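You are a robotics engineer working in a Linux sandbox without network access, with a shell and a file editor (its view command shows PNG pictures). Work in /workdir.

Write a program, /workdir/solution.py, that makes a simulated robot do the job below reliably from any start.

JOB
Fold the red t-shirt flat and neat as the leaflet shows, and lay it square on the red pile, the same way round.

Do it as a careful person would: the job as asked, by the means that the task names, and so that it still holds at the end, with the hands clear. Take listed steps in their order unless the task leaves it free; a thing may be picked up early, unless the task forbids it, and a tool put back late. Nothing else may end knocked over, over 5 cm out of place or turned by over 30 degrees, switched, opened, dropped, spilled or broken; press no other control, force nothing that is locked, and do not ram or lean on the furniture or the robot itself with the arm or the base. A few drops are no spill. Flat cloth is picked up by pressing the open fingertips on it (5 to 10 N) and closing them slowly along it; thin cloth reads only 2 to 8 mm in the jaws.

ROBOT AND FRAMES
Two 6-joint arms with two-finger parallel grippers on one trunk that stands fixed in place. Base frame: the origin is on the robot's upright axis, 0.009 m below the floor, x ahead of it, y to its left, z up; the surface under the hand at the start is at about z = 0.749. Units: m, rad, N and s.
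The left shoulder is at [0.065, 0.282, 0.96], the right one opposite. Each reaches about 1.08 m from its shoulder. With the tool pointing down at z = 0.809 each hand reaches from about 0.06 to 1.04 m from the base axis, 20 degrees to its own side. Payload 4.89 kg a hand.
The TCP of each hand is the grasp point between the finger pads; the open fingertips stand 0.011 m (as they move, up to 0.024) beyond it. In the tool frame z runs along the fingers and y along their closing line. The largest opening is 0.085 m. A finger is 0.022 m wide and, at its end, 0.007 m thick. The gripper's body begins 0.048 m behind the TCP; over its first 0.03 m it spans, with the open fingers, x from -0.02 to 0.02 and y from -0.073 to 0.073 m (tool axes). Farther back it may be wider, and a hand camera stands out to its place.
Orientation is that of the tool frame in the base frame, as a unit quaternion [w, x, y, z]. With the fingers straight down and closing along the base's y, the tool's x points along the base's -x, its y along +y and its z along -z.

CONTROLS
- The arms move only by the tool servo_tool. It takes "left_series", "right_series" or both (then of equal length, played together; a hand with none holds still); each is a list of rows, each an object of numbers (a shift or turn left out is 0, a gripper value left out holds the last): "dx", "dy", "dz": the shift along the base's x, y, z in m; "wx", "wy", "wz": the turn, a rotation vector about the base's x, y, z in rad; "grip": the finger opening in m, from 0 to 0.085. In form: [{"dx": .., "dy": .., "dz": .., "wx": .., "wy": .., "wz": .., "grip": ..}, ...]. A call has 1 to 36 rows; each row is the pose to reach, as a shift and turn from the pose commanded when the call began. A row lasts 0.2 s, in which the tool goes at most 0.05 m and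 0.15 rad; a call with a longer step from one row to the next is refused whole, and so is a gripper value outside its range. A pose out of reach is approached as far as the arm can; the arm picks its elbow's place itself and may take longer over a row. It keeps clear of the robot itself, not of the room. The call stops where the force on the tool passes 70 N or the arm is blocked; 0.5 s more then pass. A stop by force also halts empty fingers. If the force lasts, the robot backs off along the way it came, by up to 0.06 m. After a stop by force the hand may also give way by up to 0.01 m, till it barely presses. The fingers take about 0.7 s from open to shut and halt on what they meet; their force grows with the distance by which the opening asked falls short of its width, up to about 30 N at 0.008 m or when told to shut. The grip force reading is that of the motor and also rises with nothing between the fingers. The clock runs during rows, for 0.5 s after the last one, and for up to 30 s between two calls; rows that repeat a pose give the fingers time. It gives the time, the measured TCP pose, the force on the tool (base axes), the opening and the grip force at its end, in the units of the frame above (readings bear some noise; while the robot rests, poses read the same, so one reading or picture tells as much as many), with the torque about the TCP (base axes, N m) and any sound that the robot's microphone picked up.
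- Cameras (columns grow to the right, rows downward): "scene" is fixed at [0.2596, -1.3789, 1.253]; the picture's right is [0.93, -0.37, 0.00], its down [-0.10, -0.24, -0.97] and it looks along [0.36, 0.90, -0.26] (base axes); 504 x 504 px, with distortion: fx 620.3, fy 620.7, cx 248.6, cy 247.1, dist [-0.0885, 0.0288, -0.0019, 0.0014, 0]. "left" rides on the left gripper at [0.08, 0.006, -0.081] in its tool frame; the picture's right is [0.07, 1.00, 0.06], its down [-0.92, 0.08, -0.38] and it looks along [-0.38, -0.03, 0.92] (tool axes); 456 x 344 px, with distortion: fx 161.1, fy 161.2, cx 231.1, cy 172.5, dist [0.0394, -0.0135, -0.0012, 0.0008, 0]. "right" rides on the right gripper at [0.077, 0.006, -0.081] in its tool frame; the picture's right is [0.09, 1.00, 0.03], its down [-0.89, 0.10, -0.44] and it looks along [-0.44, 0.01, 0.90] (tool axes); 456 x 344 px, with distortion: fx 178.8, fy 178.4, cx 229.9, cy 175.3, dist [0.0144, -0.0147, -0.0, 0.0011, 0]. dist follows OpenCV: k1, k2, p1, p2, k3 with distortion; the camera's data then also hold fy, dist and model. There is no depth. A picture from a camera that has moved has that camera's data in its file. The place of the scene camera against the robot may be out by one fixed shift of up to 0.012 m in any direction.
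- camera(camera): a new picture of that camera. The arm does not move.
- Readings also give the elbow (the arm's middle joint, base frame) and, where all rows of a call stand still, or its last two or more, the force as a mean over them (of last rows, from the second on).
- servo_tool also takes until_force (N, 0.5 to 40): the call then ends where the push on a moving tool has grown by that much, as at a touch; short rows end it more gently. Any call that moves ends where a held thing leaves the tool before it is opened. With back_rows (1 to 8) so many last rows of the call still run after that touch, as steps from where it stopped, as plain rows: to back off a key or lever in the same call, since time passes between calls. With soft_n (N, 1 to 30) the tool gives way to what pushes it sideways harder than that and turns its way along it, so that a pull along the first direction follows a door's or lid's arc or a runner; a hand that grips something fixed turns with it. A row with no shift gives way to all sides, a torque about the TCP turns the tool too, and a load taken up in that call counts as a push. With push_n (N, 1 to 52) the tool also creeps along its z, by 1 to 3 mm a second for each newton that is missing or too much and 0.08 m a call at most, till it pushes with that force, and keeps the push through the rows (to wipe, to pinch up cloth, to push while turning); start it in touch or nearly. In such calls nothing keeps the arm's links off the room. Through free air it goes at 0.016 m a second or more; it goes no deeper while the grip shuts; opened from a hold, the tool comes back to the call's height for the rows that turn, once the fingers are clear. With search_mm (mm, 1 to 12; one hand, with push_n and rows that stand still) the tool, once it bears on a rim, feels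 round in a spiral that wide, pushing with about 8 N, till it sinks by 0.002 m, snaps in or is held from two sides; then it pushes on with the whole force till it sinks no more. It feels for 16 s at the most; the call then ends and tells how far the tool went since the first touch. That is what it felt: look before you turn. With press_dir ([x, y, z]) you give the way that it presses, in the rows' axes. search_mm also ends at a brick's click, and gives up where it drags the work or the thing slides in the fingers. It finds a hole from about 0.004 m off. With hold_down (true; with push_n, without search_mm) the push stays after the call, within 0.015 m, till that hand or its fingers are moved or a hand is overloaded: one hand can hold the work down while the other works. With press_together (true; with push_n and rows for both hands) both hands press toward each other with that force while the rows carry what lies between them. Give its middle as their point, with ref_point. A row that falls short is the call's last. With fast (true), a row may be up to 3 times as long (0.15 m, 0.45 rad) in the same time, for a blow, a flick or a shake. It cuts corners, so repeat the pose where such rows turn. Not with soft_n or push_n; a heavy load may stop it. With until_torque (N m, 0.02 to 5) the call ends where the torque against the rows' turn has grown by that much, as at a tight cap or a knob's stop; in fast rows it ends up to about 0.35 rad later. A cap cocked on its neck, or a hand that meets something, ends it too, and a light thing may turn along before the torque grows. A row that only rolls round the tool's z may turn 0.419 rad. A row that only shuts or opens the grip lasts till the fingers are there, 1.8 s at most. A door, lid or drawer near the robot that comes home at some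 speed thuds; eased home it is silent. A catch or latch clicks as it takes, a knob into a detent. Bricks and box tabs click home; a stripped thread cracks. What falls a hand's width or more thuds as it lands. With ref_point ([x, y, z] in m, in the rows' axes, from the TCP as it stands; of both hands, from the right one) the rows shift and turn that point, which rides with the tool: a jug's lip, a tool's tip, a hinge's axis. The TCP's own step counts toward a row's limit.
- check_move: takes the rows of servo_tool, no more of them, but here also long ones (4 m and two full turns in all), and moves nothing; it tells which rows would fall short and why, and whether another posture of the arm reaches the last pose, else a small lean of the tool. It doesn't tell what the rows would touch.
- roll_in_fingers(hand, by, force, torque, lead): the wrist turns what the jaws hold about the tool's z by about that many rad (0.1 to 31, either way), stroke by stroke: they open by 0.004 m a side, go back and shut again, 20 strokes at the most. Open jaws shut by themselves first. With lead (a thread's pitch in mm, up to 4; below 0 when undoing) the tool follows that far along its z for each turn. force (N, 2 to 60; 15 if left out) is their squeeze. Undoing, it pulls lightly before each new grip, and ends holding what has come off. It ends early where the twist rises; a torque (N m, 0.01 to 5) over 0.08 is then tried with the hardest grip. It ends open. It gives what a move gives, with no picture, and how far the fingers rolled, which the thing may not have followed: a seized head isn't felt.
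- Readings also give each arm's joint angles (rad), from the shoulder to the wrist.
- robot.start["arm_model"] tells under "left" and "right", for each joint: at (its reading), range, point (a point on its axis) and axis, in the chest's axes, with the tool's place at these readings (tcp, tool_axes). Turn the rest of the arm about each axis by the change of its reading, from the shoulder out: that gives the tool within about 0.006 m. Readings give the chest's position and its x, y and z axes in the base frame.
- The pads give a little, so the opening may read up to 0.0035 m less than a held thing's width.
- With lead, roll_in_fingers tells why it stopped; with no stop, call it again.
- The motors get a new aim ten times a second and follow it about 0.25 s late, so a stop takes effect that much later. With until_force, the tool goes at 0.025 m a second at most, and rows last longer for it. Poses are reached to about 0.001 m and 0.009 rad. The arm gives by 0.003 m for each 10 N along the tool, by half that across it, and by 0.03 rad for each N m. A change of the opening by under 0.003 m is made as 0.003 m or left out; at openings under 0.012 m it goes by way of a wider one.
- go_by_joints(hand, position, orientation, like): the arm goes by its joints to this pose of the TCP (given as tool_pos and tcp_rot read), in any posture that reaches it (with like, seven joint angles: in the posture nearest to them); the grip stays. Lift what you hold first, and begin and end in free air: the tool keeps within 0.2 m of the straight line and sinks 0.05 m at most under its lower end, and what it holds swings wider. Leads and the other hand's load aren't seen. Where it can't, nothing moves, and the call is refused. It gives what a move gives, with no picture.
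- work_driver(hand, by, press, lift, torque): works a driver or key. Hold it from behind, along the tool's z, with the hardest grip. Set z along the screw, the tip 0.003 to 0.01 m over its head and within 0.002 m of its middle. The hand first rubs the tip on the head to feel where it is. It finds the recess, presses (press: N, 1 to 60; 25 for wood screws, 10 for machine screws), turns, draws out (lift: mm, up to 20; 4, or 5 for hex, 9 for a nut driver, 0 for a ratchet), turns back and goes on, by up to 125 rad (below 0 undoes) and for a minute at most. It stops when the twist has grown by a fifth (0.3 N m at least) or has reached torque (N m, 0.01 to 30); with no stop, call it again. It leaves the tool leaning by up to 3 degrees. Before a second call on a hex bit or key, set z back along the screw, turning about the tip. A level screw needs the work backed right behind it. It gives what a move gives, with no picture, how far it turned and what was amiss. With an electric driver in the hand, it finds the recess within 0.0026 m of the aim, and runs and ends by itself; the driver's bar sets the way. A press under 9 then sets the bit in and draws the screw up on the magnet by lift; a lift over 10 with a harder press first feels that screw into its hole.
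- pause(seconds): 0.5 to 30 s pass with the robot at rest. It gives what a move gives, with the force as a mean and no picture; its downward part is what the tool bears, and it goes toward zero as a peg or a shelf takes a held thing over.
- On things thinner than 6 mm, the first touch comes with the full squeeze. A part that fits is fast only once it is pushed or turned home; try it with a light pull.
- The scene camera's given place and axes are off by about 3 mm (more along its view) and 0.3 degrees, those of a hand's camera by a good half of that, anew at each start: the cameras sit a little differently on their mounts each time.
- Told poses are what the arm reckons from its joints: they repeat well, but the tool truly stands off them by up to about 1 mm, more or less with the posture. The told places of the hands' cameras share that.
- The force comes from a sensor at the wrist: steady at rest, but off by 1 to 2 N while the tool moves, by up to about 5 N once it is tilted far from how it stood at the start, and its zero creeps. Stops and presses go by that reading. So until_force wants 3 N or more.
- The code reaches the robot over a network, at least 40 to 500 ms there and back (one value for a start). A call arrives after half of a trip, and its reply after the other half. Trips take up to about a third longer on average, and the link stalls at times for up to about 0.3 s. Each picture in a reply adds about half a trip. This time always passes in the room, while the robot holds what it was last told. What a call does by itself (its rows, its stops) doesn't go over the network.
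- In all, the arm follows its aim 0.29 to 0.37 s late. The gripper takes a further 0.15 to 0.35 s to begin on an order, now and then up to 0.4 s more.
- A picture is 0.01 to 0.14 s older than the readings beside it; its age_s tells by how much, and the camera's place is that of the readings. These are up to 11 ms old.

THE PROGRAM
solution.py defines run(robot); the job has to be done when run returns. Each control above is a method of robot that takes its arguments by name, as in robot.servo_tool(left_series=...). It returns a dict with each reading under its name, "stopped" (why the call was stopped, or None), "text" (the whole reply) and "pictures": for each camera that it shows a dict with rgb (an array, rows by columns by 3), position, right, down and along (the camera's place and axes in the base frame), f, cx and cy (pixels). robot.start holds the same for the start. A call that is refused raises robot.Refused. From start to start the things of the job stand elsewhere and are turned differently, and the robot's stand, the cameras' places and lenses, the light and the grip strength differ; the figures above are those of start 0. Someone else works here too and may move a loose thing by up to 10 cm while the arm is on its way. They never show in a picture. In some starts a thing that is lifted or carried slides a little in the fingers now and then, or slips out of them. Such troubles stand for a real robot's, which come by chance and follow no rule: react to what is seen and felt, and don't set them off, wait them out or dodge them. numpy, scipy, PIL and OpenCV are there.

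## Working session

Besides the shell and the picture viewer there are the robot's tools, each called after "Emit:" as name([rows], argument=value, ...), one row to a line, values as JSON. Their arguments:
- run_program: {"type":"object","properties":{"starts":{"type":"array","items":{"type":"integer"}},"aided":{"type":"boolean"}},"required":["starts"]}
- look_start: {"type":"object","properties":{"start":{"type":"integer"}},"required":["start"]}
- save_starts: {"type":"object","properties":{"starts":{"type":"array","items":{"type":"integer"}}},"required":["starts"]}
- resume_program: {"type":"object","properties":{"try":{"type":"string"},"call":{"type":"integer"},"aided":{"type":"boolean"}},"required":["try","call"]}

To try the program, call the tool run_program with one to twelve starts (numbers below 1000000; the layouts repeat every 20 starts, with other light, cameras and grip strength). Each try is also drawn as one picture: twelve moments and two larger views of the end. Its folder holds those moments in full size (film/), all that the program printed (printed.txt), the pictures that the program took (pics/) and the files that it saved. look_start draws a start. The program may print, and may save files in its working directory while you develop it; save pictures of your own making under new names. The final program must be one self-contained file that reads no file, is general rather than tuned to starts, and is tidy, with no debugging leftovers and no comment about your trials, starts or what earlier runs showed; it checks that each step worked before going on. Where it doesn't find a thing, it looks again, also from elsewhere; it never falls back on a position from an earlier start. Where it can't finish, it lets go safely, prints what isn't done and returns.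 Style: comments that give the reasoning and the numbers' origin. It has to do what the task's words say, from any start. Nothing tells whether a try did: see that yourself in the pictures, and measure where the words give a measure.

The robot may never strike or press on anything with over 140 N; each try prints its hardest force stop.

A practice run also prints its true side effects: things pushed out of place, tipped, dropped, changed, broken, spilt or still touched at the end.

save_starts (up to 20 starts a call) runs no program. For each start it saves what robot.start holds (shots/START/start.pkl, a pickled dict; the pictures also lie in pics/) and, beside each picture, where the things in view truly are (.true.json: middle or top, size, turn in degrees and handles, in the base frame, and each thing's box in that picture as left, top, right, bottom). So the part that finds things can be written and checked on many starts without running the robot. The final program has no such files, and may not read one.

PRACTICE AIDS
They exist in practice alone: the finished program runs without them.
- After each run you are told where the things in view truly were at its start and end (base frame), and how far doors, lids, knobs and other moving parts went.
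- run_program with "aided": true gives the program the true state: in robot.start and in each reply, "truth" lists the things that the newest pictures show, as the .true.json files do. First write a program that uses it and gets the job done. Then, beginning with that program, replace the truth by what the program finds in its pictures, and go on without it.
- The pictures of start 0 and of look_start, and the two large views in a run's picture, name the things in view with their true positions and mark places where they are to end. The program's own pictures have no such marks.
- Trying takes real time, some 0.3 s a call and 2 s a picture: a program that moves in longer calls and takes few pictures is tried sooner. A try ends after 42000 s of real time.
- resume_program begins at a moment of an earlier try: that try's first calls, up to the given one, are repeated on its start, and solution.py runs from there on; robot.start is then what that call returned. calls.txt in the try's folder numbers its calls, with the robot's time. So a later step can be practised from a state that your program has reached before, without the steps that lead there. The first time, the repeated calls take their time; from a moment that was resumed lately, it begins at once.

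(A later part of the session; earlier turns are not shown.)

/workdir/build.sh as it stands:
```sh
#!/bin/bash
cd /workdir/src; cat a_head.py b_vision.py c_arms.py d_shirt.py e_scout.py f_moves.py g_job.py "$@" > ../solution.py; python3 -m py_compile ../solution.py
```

```bash
cd /workdir && sed -n 1,330p src/c_arms.py
```

```text
# ---------------------------------------------------------------- the arms' shape and reach
#
# A pose is six numbers: the place of the shut fingertips, the yaw of the line along which
# the fingers close (0: along y), and the level direction in which the fingers lean, as long
# as their angle from the vertical. Blending such numbers never winds the wrist the long way.

# Lengths between the joint axes, from robot.start['arm_model'].
UPPER_ARM, FOREARM, WRIST_INSET, WRIST_LINK, WRIST_TO_TCP = 0.425, 0.392, 0.134, 0.100, 0.242
TCP_TO_TIP = 0.024
REACH = UPPER_ARM + FOREARM - 0.008     # short of the straight elbow, where the arm crawls
FULL_LENGTH = np.hypot(REACH + np.hypot(WRIST_TO_TCP + TCP_TO_TIP, WRIST_LINK), WRIST_INSET)
ROLL_RANGE = 2.9                        # the last joint ends at 3.05 rad
BALLS = np.array([0.06, 0.06, 0.06, 0.07, 0.07, 0.05, 0.05, 0.05,    # upper arm, elbow, forearm
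                  0.06, 0.06, 0.06, 0.05, 0.045,                     # wrist and gripper body
                  0.03, 0.026, 0.026, 0.02])                         # camera, knuckles, fingers
# The robot keeps an arm 3 cm off the other's upper arm and 2 cm off its forearm, and a gripper
# 5.5 cm off the upper arm and 2 cm off the wrist.
GUARD = np.zeros((len(BALLS), len(BALLS)))
GUARD[:4, :11], GUARD[5:8, :11], GUARD[:4, 11:], GUARD[9, 11:] = 0.03, 0.02, 0.055, 0.02
NEAREST = BALLS + BALLS[:, None] + np.maximum(GUARD, GUARD.T)
UP = np.array([0, 0, 1.0])


def rotation_of(poses):
    """The tool's axes as columns: turned by the yaw while pointing down, then leaned."""
    yaw, lean = poses[..., 3], poses[..., 4:]
    angle = np.hypot(lean[..., :1], lean[..., 1:])
    fingers = np.concatenate([lean * np.sinc(angle / np.pi), -np.cos(angle)], -1)
    closing = np.stack([-np.sin(yaw), np.cos(yaw), 0 * yaw], -1)
    closing -= dot(closing, fingers)[..., None] * (fingers - UP) / (1 + np.cos(angle))
    return np.stack([np.cross(closing, fingers), closing, fingers], -1)


def pose_from(tcp, rotation):
    fingers = rotation[:, 2]
    slope = np.hypot(*fingers[:2])
    pose = np.r_[tcp + TCP_TO_TIP * fingers, 0, fingers[:2] * np.arctan2(slope, -fingers[2]) / max(slope, 1e-9)]
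    rest = rotation_of(pose).T @ rotation
    pose[3] = -angle_of(rest[:, 0])
    return pose


def pose_at(xy, z, closing, lean=(0, 0)):
    """The pose with the fingertips at a place, closing along a level direction."""
    return np.r_[xy, z, angle_of(closing) - np.pi / 2, lean]


def raised(pose, by):
    return pose + np.r_[0, 0, by, 0, 0, 0]


def turned(poses, by):
    return poses + np.r_[0, 0, 0, by, 0, 0]


def withdrawn(poses):
    """Where hands go after letting go: back along their fingers, then up."""
    back = np.array(poses)
    back[..., :3] -= 0.045 * rotation_of(back)[..., 2]
    return np.stack([back, raised(back, 0.08)], -2)


def tip_rise(opening):
    """How far open fingertips stand back from shut ones: 13 mm wide open, on 57 mm links."""
    return 0.057 - np.sqrt(0.057 ** 2 - (opening / 2 - 0.0063) ** 2)


class Arm:
    """Where an arm's links are in a pose, elbow up."""

    def __init__(self, hand, start):
        self.side = SIDE[hand]
        self.base = np.add(start['arm_model'][hand]['point'][0], start['chest position'])

    def shape(self, poses):
        """Middles of balls that cover the arm, its overreach, and its joints' spare travel."""
        rotation = rotation_of(poses)
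        tool_x, tool_y, tool_z = np.moveaxis(rotation, -1, 0)
        tip = poses[..., :3]
        wrist = tip - (WRIST_TO_TCP + TCP_TO_TIP) * tool_z
        out = wrist - self.base
        radius = np.maximum(np.hypot(out[..., 0], out[..., 1]), 0.14)
        bearing = np.arctan2(out[..., 1], out[..., 0]) + self.side * np.arcsin(WRIST_INSET / radius)
        ahead = np.stack([np.cos(bearing), np.sin(bearing), 0 * bearing], -1)
        across = np.cross(UP, ahead)
        link = np.cross(tool_z, across)
        off_singular = np.sqrt(dot(link, link))
        link /= np.maximum(off_singular, 1e-6)[..., None]
        knee = wrist - WRIST_LINK * link
        run, rise = dot(knee - self.base, ahead), knee[..., 2] - self.base[2]
        span = np.hypot(run, rise)
        lift = np.arctan2(rise, run) + np.arccos(np.clip(
            (UPPER_ARM ** 2 + span ** 2 - FOREARM ** 2) / (2 * UPPER_ARM * span), -1, 1))
        upper = UPPER_ARM * (np.cos(lift)[..., None] * ahead + np.sin(lift)[..., None] * UP)
        inset = -self.side * WRIST_INSET * across
        elbow, end = self.base + upper, knee - inset
        balls = [self.base + inset + f * upper for f in (0.05, 0.38, 0.7, 1)]
        balls += [elbow + f * (end - elbow) for f in (0, 0.25, 0.5, 0.75, 1)]
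        balls += [knee, wrist, tip - 0.19 * tool_z, tip - 0.12 * tool_z, tip - 0.11 * tool_z + 0.085 * tool_x,
                  tip - 0.075 * tool_z + 0.04 * tool_y, tip - 0.075 * tool_z - 0.04 * tool_y, tip - 0.02 * tool_z]
        roll = np.arctan2(-dot(link, tool_y), -dot(link, tool_x))
        wound = poses[..., 3] - bearing
        roll = wound + wrap(roll - wound)
        balls = np.stack(balls, -2)
        off_trunk = np.sqrt(balls[..., 0] ** 2 + balls[..., 1] ** 2) - BALLS - np.where(balls[..., 2] < 1.1, 0.1, 0.04)
        spare = np.minimum.reduce([span - 0.25, radius - 0.25, 0.3 * (off_singular - 0.45),
                                   0.3 * (ROLL_RANGE - np.abs(roll)), off_trunk.min(-1)])
        return balls, span - REACH, spare

    def drawn_in(self, poses, margin=0):
        """The poses, each brought toward the shoulder by as much as it is out of reach."""
        poses = np.array(poses, float)
        for _ in range(4):
            out = poses[..., :2] - self.base[:2]
            over = np.maximum(self.shape(poses)[1] + margin, 0)
            poses[..., :2] -= out * (over / np.linalg.norm(out, axis=-1))[..., None]
        return poses


def gap_between(balls, other):
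    apart = np.sqrt(np.abs((balls ** 2).sum(-1)[..., :, None] + (other ** 2).sum(-1)[..., None, :]
                           - 2 * balls @ np.swapaxes(other, -1, -2)))
    return (apart - NEAREST).min((-1, -2))


# The share of the shirt that may hang over the table's rim. Cloth slides on the table with a
# third of its load, and the rim adds to that, so it would slip off with a share of 0.36.
OVERHANG = 0.27


class Room:
    """What has been found out about the table and the things on it."""

    def __init__(self):
        self.z = ROUGH_TABLE_Z
        self.table = self.leaflet = self.pile = None
        self.pile_height = 0.065
        self.berth = 0.018         # beside the pile: its shirts lie that far askew, and shift at a touch

    @contextlib.contextmanager
    def imagine(self, **things):
        """Plan as if these things stood otherwise."""
        known = dict(vars(self))
        vars(self).update(things)
        try:
            yield
        finally:

    def gap(self, balls):
        """The least clearance of an arm from the things; fingers may come down on table and pile."""
        height = balls[..., 2] - self.z
        gap = (height - BALLS)[..., :-1].min(-1) + 0.015
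        if self.pile:
            off_pile = self.pile.outside(balls)
            berth = self.berth * (off_pile[..., -1:] > 0)
            apart = np.maximum(off_pile, height - self.pile_height + 0.015 - berth) - berth
            gap = np.minimum(gap, (apart - BALLS)[..., :-1].min(-1))
            # Tall furniture stands a good 0.1 m beyond the table's end that is farther from the pile;
            # beside the robot its handles nearly halve that distance.
            ahead, aside = self.table.coordinates(balls)
            beyond = -np.sign(self.table.local(self.pile.centre)[1]) * aside - TABLE_SIZE[1] / 2
            gap = np.minimum(gap, (np.where(ahead < -0.55, 0.06, 0.1) - beyond - BALLS).min(-1))
        if self.leaflet:
            behind_foot = self.leaflet.coordinates(balls)[0] + LEAFLET_SIZE[0] / 2
            off_face = (height * LEAFLET_LEAN - behind_foot * LEAFLET_HEIGHT) / np.hypot(LEAFLET_LEAN, LEAFLET_HEIGHT)
            apart = np.maximum.reduce([self.leaflet.outside(balls), height - LEAFLET_HEIGHT, off_face])
            gap = np.minimum(gap, (apart - BALLS).min(-1) - 0.015)
        return gap

    def clear(self, points):
        """How far points on the table are from the pile and the leaflet."""
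        return np.minimum(self.pile.outside(points), self.leaflet.outside(points) - 0.01)

    def free(self, points):
        """How far they are from those and from the table's rim."""
        return np.minimum(-self.table.outside(points), self.clear(points))

    def hanging(self, rims):
        """The share of an outline's depth that lies beyond the table's rim."""
        beyond = self.table.outside(rims)
        return beyond.max(-1) / np.ptp(beyond, axis=-1)

    def spots(self, margin):
        """Places on the table, 3 cm apart, with that much free room around them."""
        spots = self.table.world(lattice(*(np.arange(-size / 2, size / 2, 0.03) for size in TABLE_SIZE)))
        return spots[self.free(spots) > margin]

    def headings(self, degrees):
        return self.table.angle + np.radians(np.arange(0, 360, degrees))

    def places(self, outline, angles, spots=None):
        """Frames in which cloth of this outline stays on the table and off the other things, and
        the cost of a narrow fit in each. Its middle is tried on the given spots, or everywhere."""
        middle, rim = outline.mean(0), outline[::12]
        spots = self.spots(0.08) if spots is None else spots
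        spots = spots[np.linalg.norm(spots, axis=1) < 1.05]
        frames = []
        for angle in angles:
            turn = Frame((0, 0), angle)
            rims = spots[:, None] + turn.world(rim - middle)
            roomy = (self.clear(rims).min(-1) > 0.015) & (self.hanging(rims) < OVERHANG)
            frames += [Frame(spot - turn.world(middle), angle) for spot in spots[roomy]]
        free = np.array([self.free(frame.world(rim)).min() for frame in frames])
        return np.array(frames), np.interp(free, (-0.13, -0.08, 0.015, 0.05), (25, 10, 0.7, 0))


# ---------------------------------------------------------------- choosing hands and leans

IMPOSSIBLE = 100.0
LEVEL_LEANS = np.radians(sorted(range(-64, 65, 8), key=abs))
FREE_LEANS = np.array([[0, 0]] + [np.radians(tilt) * heading(a) for tilt in (12, 25, 40, 58)
                                  for a in np.radians(np.arange(0, 360, 36))])
LONGEST_LEAN = np.arctan2(WRIST_TO_TCP + TCP_TO_TIP, WRIST_LINK)    # puts the hand in line with the arm
STRETCHES = np.array([0.25, 0.45, 0.6, 0.75, 0.88, 1])              # shares of the way to that lean


def tightness(gap):
    """The cost of a clearance: nothing from 4 cm on, and prohibitive below zero."""
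    return np.where(gap < 0, IMPOSSIBLE * (1 - gap), (np.maximum(0.04 - gap, 0) / 0.04) ** 2)


class Planner:
    """Fits wished-for tracks of poses to the arms.

    Fingers that press on the table must both touch it, so in a track's `pressed` stages a
    hand may lean only about its closing line; in the others any way. A hand may also be
    turned by half a turn, and by `turns` where the closing line is not critical: one list of
    angles for all tracks or one for each, which `turning` applies.
    """

    def __init__(self, arms, room):
        self.arms, self.room = arms, room

    def choices(self, hand, tracks, pressed):
        """For tracks (..., stage, 6): poses (..., stage, lean, 6), their balls and their costs."""
        arm = self.arms[hand]
        tracks = np.array(tracks, float)
        yaw = np.unwrap(tracks[..., 3], axis=-1)
        out = tracks[..., :2] - arm.base[:2]
        wound = yaw - np.arctan2(out[..., 1], out[..., 0]) - 0.2 * arm.side
        middle = (wound.max(-1, keepdims=True) + wound.min(-1, keepdims=True)) / 2
        tracks[..., 3] = yaw + wrap(middle) - middle
        longest = LONGEST_LEAN * out / np.linalg.norm(out, axis=-1, keepdims=True) - tracks[..., 4:]
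        leans = np.concatenate([np.broadcast_to(FREE_LEANS, tracks.shape[:-1] + FREE_LEANS.shape),
                                STRETCHES[:, None] * longest[..., None, :]], -2)
        level = np.resize(LEVEL_LEANS, leans.shape[-2])[:, None]
        weight = np.ones((tracks.shape[-2], 1))
        for stage in pressed:
            leans[..., stage, :, :] = level * np.moveaxis(heading(tracks[..., stage, 3]), 0, -1)[..., None, :]
            weight[stage] = 8
        # Beyond the table's rim there is nothing to press on, and cloth that is let go there falls.
        on_table = np.where(tracks[..., 2] < self.room.z + 0.035, -4 * self.room.table.outside(tracks), 1)[..., None]
        poses = np.repeat(tracks[..., None, :], leans.shape[-2], -2)
        poses[..., 4:] += leans
        balls, over, spare = arm.shape(poses)
        gap = np.minimum.reduce([self.room.gap(balls), spare, -4 * over]).clip(max=on_table)
        return poses, balls, tightness(gap) + weight * (leans ** 2).sum(-1)

    def at_arms_length(self, tracks):
        """Which of many sets of tracks (set, track, stage, 6) stay within the arms' full length."""
        near = {hand: np.linalg.norm(tracks[..., :3] - arm.base, axis=-1).max(-1) < FULL_LENGTH
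                for hand, arm in self.arms.items()}
        return np.any([np.all([near[hand][:, k] for k, hand in enumerate(order)], 0)
                       for order in itertools.permutations(HANDS, tracks.shape[1])], 0)

    def ways(self, hand, tracks, turns=(0,), pressed=(0,), turning=turned, reluctance=3, held=False):
        """For each way to turn a hand: its least cost, that of the turn itself, and its choices."""
        for turn, half in itertools.product(turns, (0,) if held else (0, np.pi)):
            poses, balls, costs = self.choices(hand, turned(turning(tracks, turn), half), pressed)
            turn_cost = reluctance * turn ** 2
            yield turn_cost + costs.min(-1).sum(-1), turn_cost, poses, balls, costs

    def alone(self, hand, tracks, **options):
        """The cost of many tracks (..., stage, 6) for an arm, if the other were not there."""
        return np.min([way[0] for way in self.ways(hand, tracks, **options)], 0)

    def rough_cost(self, tracks, turns=(0,), **options):
        """The cost of many sets of tracks (set, track, stage, 6), the arms taken one by one."""
        costs = [{hand: self.alone(hand, track, turns=angles, **options) for hand in HANDS}
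                 for track, angles in zip(tracks.swapaxes(0, 1), itertools.cycle(np.atleast_2d(turns)))]
        return np.min([sum(cost[hand] for cost, hand in zip(costs, order))
                       for order in itertools.permutations(HANDS, len(costs))], 0)

    def step_costs(self, frames, tracks_in, **options):
        """The rough cost of a step in each frame. Most are ruled out by the arms' length alone."""
        tracks = np.array([tracks_in(frame, self.room.z) for frame in frames])
        costs = np.full(len(frames), 10 * IMPOSSIBLE)
        near = np.flatnonzero(self.at_arms_length(tracks)) if len(frames) else []
        for first in range(0, len(near), 60):
            costs[near[first:first + 60]] = self.rough_cost(tracks[near[first:first + 60]], **options)
        return costs

    def plan(self, tracks, turns=(0,), orders=None, **options):
        """The cheapest way to follow one or two tracks: its cost, and poses for each hand.

        `orders` lists which hands may take the tracks. With `held`, the yaws stay as given.
        """
        best = (np.inf, None)
        for order in orders or itertools.permutations(HANDS, len(tracks)):
            ways = [self.ways(*each, **options) for each in zip(order, tracks, itertools.cycle(np.atleast_2d(turns)))]
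            for pair in sorted(itertools.product(*ways), key=lambda pair: sum(way[0] for way in pair))[:12]:
                if sum(way[0] for way in pair) >= best[0] or best[1] and max(way[0] for way in pair) > IMPOSSIBLE:
                    break
                cost, poses = self.together(order, [way[2:] for way in pair])
                cost += sum(way[1] for way in pair)
                if cost < best[0]:
                    best = (cost, dict(zip(order, poses)))
        return best

    def demand(self, tracks, **options):
        cost, plan = self.plan(tracks, **options)
        if cost > IMPOSSIBLE:
            raise Setback('the arms cannot reach for the next step')
        return plan

    def best(self, options, tracks_of, tries=25, **settings):
        """Of options given as (rough cost, further cost, option), the cheapest that can be planned:
        its whole cost, the plan and the option."""
        best = (IMPOSSIBLE, None, None)
        for count, (rough, further, option) in enumerate(sorted(options, key=lambda o: o[0] + o[1])):
            if rough + further >= best[0] or count > tries * (1 if best[1] else 20):
                break
            cost, plan = self.plan(tracks_of(option), **settings)
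            if cost + further < best[0]:
                best = (cost + further, plan, option)
        return best

    def gap(self, order, poses):
```

```bash
cd /workdir && sed -n 331,600p src/c_arms.py; cat src/f_moves.py
```

```text
        """The least clearance of these hands in poses (hand, ..., 6), from all that limits them."""
        shapes = [self.arms[hand].shape(part) for hand, part in zip(order, poses)]
        gaps = [np.minimum.reduce([self.room.gap(balls), spare, -4 * over]) for balls, over, spare in shapes]
        return np.minimum.reduce(gaps + [gap_between(shapes[0][0], other[0]) for other in shapes[1:]])

    def together(self, order, ways):
        """Stage by stage, the leans that keep the arms apart, on the way too, and change least."""
        total, chosen = 0, []
        extra = np.zeros((len(ways), 1, 2))
        stages = len(ways[0][0])
        for stage in range(stages):
            poses, balls, costs = (np.array([way[k][stage] for way in ways]) for k in range(3))
            leans = poses[..., 4:] - poses[:, :1, 4:]
            costs += 0.5 * ((leans - extra) ** 2).sum(-1)
            for thorough in (False, True):
                if thorough:
                    joint = costs[0] if len(ways) == 1 else (
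                        costs[0][:, None] + costs[1] + tightness(gap_between(balls[0][:, None], balls[1])))
                    picks = np.array(np.unravel_index(np.argsort(joint, axis=None)[:40], joint.shape))
                else:
                    picks = costs.argmin(1, keepdims=True)
                ends = np.take_along_axis(poses, picks[..., None], 1)[:, :, None]
                before = chosen[-1][:, None, None] if chosen else ends
                passed = before + (ends - before) * np.linspace(0.2, 1, 5)[:, None]
                if chosen and stage == stages - 1:
                    away = [self.arms[hand].drawn_in(withdrawn(end[:, 0]), 0.01) for hand, end in zip(order, ends)]
                    passed = np.concatenate([passed, away], 2)
                gap = self.gap(order, passed).min(-1)
                cost = np.take_along_axis(costs, picks, 1).sum(0) + tightness(gap)
                if gap[0] > 0.035 or costs.min(1).max() > IMPOSSIBLE:
                    break
            total += cost.min()
            extra = np.take_along_axis(leans, picks[:, cost.argmin(), None, None], 1)
            chosen.append(ends[:, cost.argmin(), 0])
            if total > IMPOSSIBLE:
                break
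        return total, np.swapaxes(chosen, 0, 1)


# ---------------------------------------------------------------- moving and looking

ROW_SHIFT, ROW_TURN, CALL_ROWS = 0.044, 0.14, 36      # just inside servo_tool's limits
WIDE_OPEN = 0.085
HOVER = 0.13                                          # clears the heap and shows the camera the cloth below
PRESS_N = 7                                           # the task asks for 5 to 10 N on cloth


class Hands:
    """The robot's controls in terms of poses."""

    def __init__(self, robot, room):
        self.robot, self.room = robot, room
        self.arms = {hand: Arm(hand, robot.start) for hand in HANDS}
        self.pose = {}
        self.stalls = 0            # moves that were held up since the hands last came through
        self.chance = np.random.default_rng(0)
        self.note(robot.start)
        # A picture is clear from its top edge to the fingertips, 30 degrees ahead of the tool's
        # axis. This is how far ahead of that axis the middle of the clear part lies.
        self.squint = {}
        for hand in HANDS:
            camera = robot.start['pictures'][hand]
            pitch = np.arcsin(-rotation_of(self.pose[hand])[:, 0] @ camera['along'])
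            self.squint[hand] = (np.radians(30) + pitch - np.arctan2(camera['cy'], camera['f'])) / 2

    def note(self, reply):
        self.reply = reply
        for hand in HANDS:
            rotation = Rotation.from_quat(np.roll(reply[hand + '_tcp_rot'], -1)).as_matrix()
            # Of the yaws a whole turn apart, only one lies within the last joint's range.
            pose = pose_from(np.array(reply[hand + '_tool_pos']), rotation)
            poses = pose + np.outer((0, 1, -1), (0, 0, 0, 2 * np.pi, 0, 0))
            self.pose[hand] = poses[self.arms[hand].shape(poses)[2].argmax()]

    def settle(self):
        """Fresh readings, after the half second that the fingers take for their last millimetres."""
        self.note(self.robot.pause(seconds=0.5))

    def width(self, hand):
        return self.reply[hand + '_width']

    def force(self, hand):
        return np.array(self.reply[hand + '_ft_force'])

    def home(self, hand):
        """Where a hand waits: as far out to its own side as the room allows."""
        arm = self.arms[hand]
        poses = np.array([np.r_[arm.base + [0.42, aside * arm.side, 0.17], 0, 0, 0]
                          for aside in np.arange(0.03 if self.room.pile else -WRIST_INSET, -0.26, -0.02)])
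        return poses[np.minimum(self.room.gap(arm.shape(poses)[0]), 0.04).argmax()]

    def blend(self, tracks, pace=ROW_SHIFT):
        """Poses row by row from where the hands are through the stages of their tracks."""
        stops = np.array([np.vstack([self.pose[hand], track]) for hand, track in tracks.items()])
        paces = np.broadcast_to(pace, stops.shape[1] - 1)
        rows = []
        for k, step in enumerate(paces):
            leg = stops[:, k + 1] - stops[:, k]
            turn = np.hypot(leg[:, 3], np.linalg.norm(leg[:, 4:], axis=1)).max() * 1.15
            count = int(np.ceil(max(np.linalg.norm(leg[:, :3], axis=1).max() / step,
                                    turn / (ROW_TURN * max(1, step / ROW_SHIFT)), 1)))
            rows += [stops[:, k] + leg * (n + 1) / count for n in range(count)]
        return dict(zip(tracks, np.swapaxes(rows, 0, 1)))

    def play(self, rows, grip=None, **options):
        """Run rows of poses; `grip` is one opening or one for each row. True if a touch ended it."""
        count = len(next(iter(rows.values())))
        for first in range(0, count, CALL_ROWS):
            part = slice(first, first + CALL_ROWS)
            series = {}
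            for hand, poses in rows.items():
                poses = np.vstack([self.pose[hand], poses[part]])
                rotation = rotation_of(poses)
                tcp = poses[:, :3] - TCP_TO_TIP * rotation[:, :, 2]
                steps = np.c_[tcp[1:] - tcp[0], Rotation.from_matrix(rotation[1:] @ rotation[0].T).as_rotvec()]
                if grip is not None:
                    steps = np.c_[steps, np.broadcast_to(grip, count)[part]]
                series[hand + '_series'] = [dict(zip(('dx', 'dy', 'dz', 'wx', 'wy', 'wz', 'grip'), step))
                                            for step in steps.tolist()]
            try:
                self.note(self.robot.servo_tool(**series, **options))
                trouble = self.reply['stopped']
            except self.robot.Refused as refusal:
                trouble = f'a move was refused: {refusal}'
            if trouble and 'as much as was asked' in trouble:
                return True
            short = max(np.linalg.norm(self.pose[hand][:3] - poses[part][-1][:3]) for hand, poses in rows.items())
            aloft = all(poses[part][-1][2] > self.room.z + 1.5 * HOVER for poses in rows.values())
            if trouble or short > (0.03 if aloft else 0.015) and 'push_n' not in options:
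                self.stalls += 1
                raise Setback(trouble or f'a hand fell short by {short:.3f} m')
        return False

    def eased(self, rows):
        """The rows, cut finer where one arm follows close upon the other. The robot keeps each
        arm off where the other truly is, and that lags its aim by nearly two rows."""
        count = len(next(iter(rows.values())))
        poses = {hand: np.vstack([self.pose[hand], rows.get(hand, [self.pose[hand]] * count)]) for hand in HANDS}
        left, right = (self.arms[hand].shape(poses[hand])[0] for hand in HANDS)
        late = np.maximum(np.arange(count) - 1, 0)
        gap = np.minimum(gap_between(left[1:], right[late]), gap_between(left[late], right[1:]))
        closing = gap < np.minimum(gap_between(left[1:], right[1:]) - 0.01, 0.015)
        parts = np.where(ndimage.binary_dilation(closing, iterations=2), 4, 1)
        times = np.cumsum(np.repeat(1 / parts, parts))
        return {hand: interp1d(range(count + 1), poses[hand], axis=0)(times) for hand in rows}

    def follow(self, tracks, pace=ROW_SHIFT, grip=None, **options):
        if np.max(pace) > ROW_SHIFT:
            options['fast'] = True
        return self.play(self.eased(self.blend(tracks, pace)), grip, **options)

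    def clearance(self, rows):
        """The gap in each row of poses, for the arms against each other and the things."""
        shapes = [self.arms[hand].shape(rows.get(hand, self.pose[hand])) for hand in HANDS]
        left, right = (np.minimum(self.room.gap(balls), spare + 0.02) for balls, _, spare in shapes)
        return np.minimum(gap_between(shapes[0][0], shapes[1][0]), np.minimum(left, right))

    def within_reach(self, rows):
        return {hand: self.arms[hand].drawn_in(poses) for hand, poses in rows.items()}

    def plain_ways(self, hand, goal):
        """A hand's ways to a goal: up to one of two heights, across early, late, evenly or by its home, and down."""
        for height in (HOVER, 0.34):
            leave, arrive = (raised(pose, max(0, self.room.z + height - pose[2])) for pose in (self.pose[hand], goal))
            for middle in ((leave + arrive) / 2, arrive, leave, self.home(hand)):
                yield self.pose[hand], leave, middle, arrive, goal

    def way_to(self, goals):
        """Tracks to both hands' goals. The best of the plain ways is bent at random for as long as
        it is tight, and the more the oftener the arms have just been held up."""
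        ways = np.array(list(itertools.product(*(self.plain_ways(hand, goals[hand]) for hand in HANDS))))
        wanted = 0.03 + 0.015 * min(self.stalls, 3)
        shares = (1 - np.cos(np.linspace(0, np.pi, 15)))[:, None] / 2
        for attempt in range(30):
            legs = np.diff(ways, axis=2)
            passed = ways[:, :, :-1, None] + legs[:, :, :, None] * shares
            gaps = self.clearance(self.within_reach(dict(zip(HANDS, passed.swapaxes(0, 1))))).clip(max=wanted)
            length = np.maximum(np.linalg.norm(legs[..., :3], axis=-1), np.linalg.norm(legs[..., 3:], axis=-1) / 3)
            best = np.argmax(gaps.min((1, 2)) + gaps.mean((1, 2)) - 0.005 * length.max(1).sum(1))
            way, gaps = ways[best], gaps[best].ravel()
            if gaps.min() > min(gaps[0], gaps[-1], 0.02) - 0.001 and attempt >= 5 * self.stalls:
                break
            ways = np.repeat([way], 48, 0)
            bends = self.chance.normal(size=(47, 2, 3, 6)) * (self.chance.random((47, 2, 3, 1)) < 0.4)
            ways[1:, :, 1:4] += bends * [0.03, 0.03, 0.03, 0.15, 0.15, 0.15]
            ways[:, :, 1:4, 2] = ways[:, :, 1:4, 2].clip(self.room.z + HOVER)
        if gaps.min() < min(gaps[0], 0) - 0.01:
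            raise Setback('no clear way for the hands')
        return dict(zip(HANDS, way[:, 1:]))

    def go(self, goals, grip=None, then=None):
        """Bring empty hands to poses through free air. A hand with no goal makes way, also for
        the tracks `then` that are to follow."""
        goals = dict(goals)
        for hand in HANDS:
            if hand not in goals:
                other, = goals
                ahead = self.blend({other: np.vstack([goals[other], *(then or {}).values()])})[other]
                crowded = gap_between(self.arms[other].shape(ahead)[0], self.arms[hand].shape(self.pose[hand])[0])
                goals[hand] = self.home(hand) if crowded.min() < 0.08 else self.pose[hand]
        self.follow(self.within_reach(self.blend(self.way_to(goals), 0.04)), grip=grip)
        self.stalls = 0

    def picture(self, hand):
        """A picture from a hand's camera, with a mask of what the robot itself hides in it."""
        picture = dict(self.robot.camera(camera=hand)['pictures'][hand])
        rows, cols = picture['rgb'].shape[:2]
        pixels = np.stack(np.meshgrid(np.arange(1.5, cols, 4), np.arange(1.5, rows, 4)), -1)
        lens = np.array([[picture['f'], 0, picture['cx']],
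                         [0, picture.get('fy', picture['f']), picture['cy']], [0, 0, 1]])
        flat = cv2.undistortPoints(pixels.reshape(-1, 1, 2), lens, np.array(picture.get('dist', (0,) * 5), float))[:, 0]
        rays = np.c_[flat, np.ones(len(flat))] @ np.array([picture['right'], picture['down'], picture['along']])
        rays /= np.linalg.norm(rays, axis=1, keepdims=True)
        # Its own fingers hide all beyond the line from the lens over the fingertips' edge.
        rotation = rotation_of(self.pose[hand])
        to_edge = (self.pose[hand][:3] - picture['position']) @ rotation + [0.015, 0, 0.002]
        in_tool = rays @ rotation
        hidden = in_tool[:, 0] * to_edge[2] < in_tool[:, 2] * to_edge[0]
        for other in HANDS:
            balls = self.arms[other].shape(self.pose[other])[0] - picture['position']
            for ball, radius in list(zip(balls, BALLS + 0.025))[:9 if other == hand else None]:
                hidden |= rays @ ball > np.sqrt(max(ball @ ball - radius ** 2, 0))
        picture['hidden'] = cv2.resize(hidden.reshape(pixels.shape[:2]).astype(np.uint8), (cols, rows),
                                       interpolation=cv2.INTER_NEAREST)
        return picture

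    def viewpoint(self, hand, target, height, over=None):
        """A pose from which a hand's camera sees the target from as nearly above `over` as the
        arm allows, and its cost."""
        arm = self.arms[hand]
        over = target if over is None else over
        out = unit(over - arm.base[:2])
        back, turn, tilt, higher = lattice(np.arange(-0.06, 0.7, 0.03), np.radians([0, 25, -25, 50, -50]),
                                           np.radians([0, 7]), [0, 0.08, 0.16]).reshape(-1, 4).T
        lens = np.c_[over - back[:, None] * out, self.room.z + height + higher]
        yaw = angle_of(out) + turn
        aim = target - lens[:, :2]
        slope = np.maximum(np.linalg.norm(aim, axis=1), 1e-6)
        lean = aim * (np.arctan2(slope, height + higher) / slope)[:, None]
        lean += (heading(yaw) * (tilt - self.squint[hand])).T
        poses = np.c_[lens, yaw, lean]
        poses[:, :3] += rotation_of(poses) @ [-0.078, 0, 0.105]
        balls, too_far, spare = arm.shape(poses)
        cost = (0.1 * tightness(np.minimum.reduce([self.room.gap(balls), spare, -4 * too_far]))
                + np.abs(back) + 0.02 * np.abs(turn) + 0.3 * tilt + 0.6 * higher)
        return cost.min(), poses[cost.argmin()]

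    def look(self, target, height, over=None, hands=HANDS):
        """A picture of a place on the table, taken by the hand that has the better view."""
        views = {hand: self.viewpoint(hand, target, height, over) for hand in hands}
        goals = {hand: self.home(hand) for hand in HANDS}
        hand = min(views, key=lambda hand: views[hand][0] + 0.05 * np.linalg.norm((views[hand][1] - goals[hand])[:3]))
        goals[hand] = views[hand][1]
        self.go(goals)
        return self.picture(hand)



# ---------------------------------------------------------------- the tracks of each step
#
# Each step is laid out in the shirt's frame, so that it can be tried on paper for any place
# on the table. A track begins where the finger on the cloth stands during the pinch.

BITE = 0.025                   # from the cloth's edge to that finger
LAYER = 0.0028                 # fingertips on the flat shirt's two layers stand 5.6 mm high
SLOPE_SHARE = 0.55
HANG = LENGTH + 0.035          # held this high by any edge, the shirt clears the table
WIDEST_HOLD = 0.56             # from a cuff to the far corner of the hem, less the bites
LET_GO_LEAN = np.radians(35)   # fingers that point back along the cloth leave its edge flat
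CREASE_OPENING = 0.056         # the eight layers of the last crease bulge further out
CREASE_HELD = 0.022            # how far that crease comes to lie behind the fingertips
CREASE_SPAN = FOLDED_SIZE[1] - 2 * BITE
FROM_HEM = np.array([(1, 0), (1, 0)])       # the ways in which two pinches sweep the cloth
FROM_SIDES = np.array([(0, -1), (0, 1)])
UNMOVED = Frame((0, 0), 0)


def corner_bite(angle):
    """The bite along a corner's middle line: a sharp corner needs more for the finger to stand on
    cloth, while at a blunt one more would catch what lies behind it."""
    return BITE * min(0.85 / np.sin(angle / 2), 1.2)


def pinch_pose(spot, z, inward, layers=2, opening=PINCH_OPENING):
    """Open fingers with one tip on a spot of the cloth. They lean so that the other tip,
    beyond the cloth's edge, is just clear of the table."""
    slope = (SLOPE_SHARE * layers * LAYER) / opening
    return pose_at(spot - inward * opening / 2, z + 0.005, inward, slope * inward)


def carried(before, after, stages):
    """Stages between two pairs of poses, in which the pair turns about its middle as one body."""
    pairs = np.array([before, after])
    middles = pairs[..., :2].mean(1, keepdims=True)
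    pairs[..., :2] -= middles
    turn = wrap(angle_of(pairs[1, 0]) - angle_of(pairs[0, 0]))
    pairs[1, :, 3] = pairs[0, :, 3] + turn + wrap(pairs[1, :, 3] - pairs[0, :, 3] - turn)
    poses = np.zeros((2, stages, 6))
    for k, share in enumerate(np.linspace(0, 1, stages + 2)[1:-1]):
        for pair, middle, weight, angle in zip(pairs, middles, (1 - share, share), turn * np.array([share, share - 1])):
            axes = Frame((0, 0), angle).axes
            poses[:, k] += weight * np.c_[middle + pair[:, :2] @ axes, pair[:, 2],
                                          pair[:, 3] + angle, pair[:, 4:] @ axes]
    return poses


def joined(first, second, stages=3):
    """Two pairs of tracks, with the carry from the one to the other."""
    first, second = np.array(first), np.array(second)
    return np.concatenate([first, carried(first[:, -1], second[:, 0], stages), second], 1)


def take_tracks(frame, z, spots, inward):
    """Pinch the cloth's edge at these spots and raise it a little."""
    return [[pinch_pose(spot, z, into), pose_at(spot, z + 0.04, into)]
            for spot, into in zip(frame.world(spots), inward @ frame.axes)]


def lay_tracks(frame, z, span=2 * (HALF_WIDTH - BITE) + 0.005, closing=FROM_HEM):
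    """Lay the hanging shirt down a 45 degree slope, so that it trails behind the hands."""
    end = BITE - TOP
    stages = ((end + HANG, HANG, 0), (end + HANG / 2, HANG / 2, 0), (end + 0.05, 0.045, 0.7), (end, 0.016, 0.7))
    return [[pose_at(frame.world((along, side * span / 2)), z + height, across @ frame.axes,
                     share * LET_GO_LEAN * frame.axes[0]) for along, height, share in stages]
            for side, across in zip((1, -1), closing)]


def shake_tracks(z, frame, take, span, widest):
    """Lift the shirt, draw the hands apart (stage 5) and lay it down. How far they get is not
    known beforehand, so the tracks hold the lay at the widest and at the narrowest."""
    narrow = joined(take, lay_tracks(frame, z, span, FROM_SIDES), 2)
    return np.concatenate([narrow[:, :5], lay_tracks(frame, z, widest, FROM_SIDES), narrow[:, -1:]], 1)


def fold_tracks(spots, landings, z, layers, stages):
    """Carry cloth over a crease. The arc is a quarter flatter than a circle, or it would lift the crease."""
    return [[pinch_pose(spot, z, unit(landing - spot), layers)]
            + [pose_at(spot + (landing - spot) * (1 - np.cos(np.pi * share)) / 2,
                       z + 0.005 + share * (2 * layers * LAYER + 0.003)
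                       + 0.375 * np.linalg.norm(landing - spot) * np.sin(np.pi * share),
                       landing - spot, share * LET_GO_LEAN * unit(spot - landing))
               for share in np.linspace(0, 1, stages)[1:]] for spot, landing in zip(spots, landings)]


def skewed(tracks, angle, mirrored=True):
    """Tracks with the pinch turned about the finger on the cloth. A fold mirrors the cloth, so
    that the hand ends turned as far the other way."""
    tracks = np.array(tracks)
    first, turn = tracks[..., 0, :], Frame((0, 0), angle)
    to_finger = PINCH_OPENING / 2 * np.moveaxis(heading(first[..., 3] + np.pi / 2), 0, -1)
    first[..., :2] += to_finger - turn.world(to_finger)
    first[..., 4:] = turn.world(first[..., 4:])
    tracks[..., 3] += angle * np.cos(np.linspace(0, np.pi * mirrored, tracks.shape[-2]))
    return tracks


# How pinches may be turned, so that an arm can lean out to reach: a corner of the hem all the
# way round from one of its edges to the other.
HEM_SKEWS = dict(turns=np.outer((-1, 1), (0, 0.7, 1.15, 1.6)), turning=functools.partial(skewed, mirrored=False))


def side_skews(side):
    """The same for a side fold. Turned far toward the collar, the pinch at the hem would take a pleat
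    in place of a free edge, and the flap would then not turn over."""
    return dict(turns=[side * np.array([0, -0.2, -0.4, 0.4, 0.8]), (0, -0.4, -0.8, 0.4, 0.8)],
                turning=skewed, reluctance=15)


def within_edges(sight, spot, *outward):
    """The spot, moved till it is one bite from the true edges in these directions."""
    for direction in outward if sight else ():
        spot = sight.edge(spot, direction) - BITE * direction
    return spot


def side_tracks(frame, z, side, sight=None, stages=3, second=False):
    """One hand takes the hem's corner, the other the cuff near its upper corner.

    The second crease is measured from where the first truly lies, so that they run parallel.
    """
    up, out = frame.axes * [[1], [side]]
    hem, cuff = frame.world(HALF_OUTLINE[[0, 3]] * [1, side])
    if sight:
        cuff = sight.rim[np.argmax(sight.rim @ (out + 0.25 * up))]
    spots = np.array([within_edges(sight, hem + BITE * (up - out), out, -up),
                      within_edges(sight, cuff - 0.012 * up, out) - (0 if sight else BITE) * out])
    along = frame.local(spots)[:, 0]
    opposite = frame.world(np.c_[along, -side * crease(along)])
    if second and sight:
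        opposite = np.array([sight.edge(point, -out) if sight.on_table(point) else point for point in opposite])
    across = unit(out - TAPER * up)
    beyond = (spots - opposite) @ across - 2 * crease(along)
    return fold_tracks(spots, spots - 2 * np.outer(beyond, across), z, 2, stages)


def hem_tracks(frame, z, sight=None, stages=3):
    """Both hands take the hem by the creases and lay it just beyond the collar's top. It draws
    level when the shirt is turned over, because it then goes round the outside of the bend."""
    spots = np.array([within_edges(sight, frame.world((BITE - TOP, side * (crease(-TOP) - BITE))),
                                   side * frame.axes[1], -frame.axes[0]) for side in (1, -1)])
    landings = frame.world(np.c_[np.full(2, TOP + 0.007 - BITE), frame.local(spots)[:, 1]])
    return fold_tracks(spots, landings, z, 4, stages)


def lift_tracks(frame, z, sight=None):
    """Peel the folded shirt off the table by its last crease, where the fingers clamp the flaps too."""
    up, left = frame.axes
    spots = [within_edges(sight, frame.world((BITE + 0.007, side * CREASE_SPAN / 2)), -up, side * left) + 0.003 * up
             for side in (1, -1)]
    return [[pinch_pose(spot, z, up, 8, CREASE_OPENING)]
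            + [pose_at(spot + along * up, z + height, up) for along, height in ((0.04, 0.13), (0.16, 0.3))]
            for spot in spots]


def pile_tracks(pile, z, span=CREASE_SPAN):
    """Draw the hanging shirt from the pile's far edge to its near one, which turns it over."""
    hang = TOP - CREASE_HELD
    stages = ((hang - 0.11, hang + 0.03, 0), (hang + 0.01, hang + 0.018, 0), (hang / 2 + 0.005, hang / 2 + 0.014, 0.3),
              (0.025, 0.04, 0.85), (0, 0.02, 1))
    return [[pose_at(pile.world((CREASE_HELD - FOLDED_SIZE[0] / 2 + along, side * span / 2)), z + height,
                     -pile.axes[0], share * 0.5 * LET_GO_LEAN * pile.axes[0]) for along, height, share in stages]
            for side in (-1, 1)]


def going_with(tracks):
    """Tracks as a step that follows the cloth: its frame takes points to where their cloth is slid."""
    tracks = np.array(tracks)
    return lambda moved, z: np.concatenate([moved.world(tracks[..., :2]), tracks[..., 2:4] + (0, moved.angle),
                                            tracks[..., 4:] @ moved.axes], -1)


def slide_track(frames, z, spot=(0, 0), closing=np.pi / 2):
    """Fingertips that press on a spot of a thing, and shift and turn with it through these frames."""
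    return [pose_at(at.world(spot), z + 0.005, heading(at.angle + closing)) for at in frames]
```

```bash
cd /workdir && ./build.sh && awk 'length>120{print FNR}' solution.py; grep -n 'open(\|pickle\|truth\|import os\|import time' solution.py; wc -l solution.py; md5sum solution.py; cp -r src src_bak12; cp solution.py final_v1.py
```

```text
2181 solution.py
c7abb65d2a5ef996d8d267614fc8477d  solution.py
```

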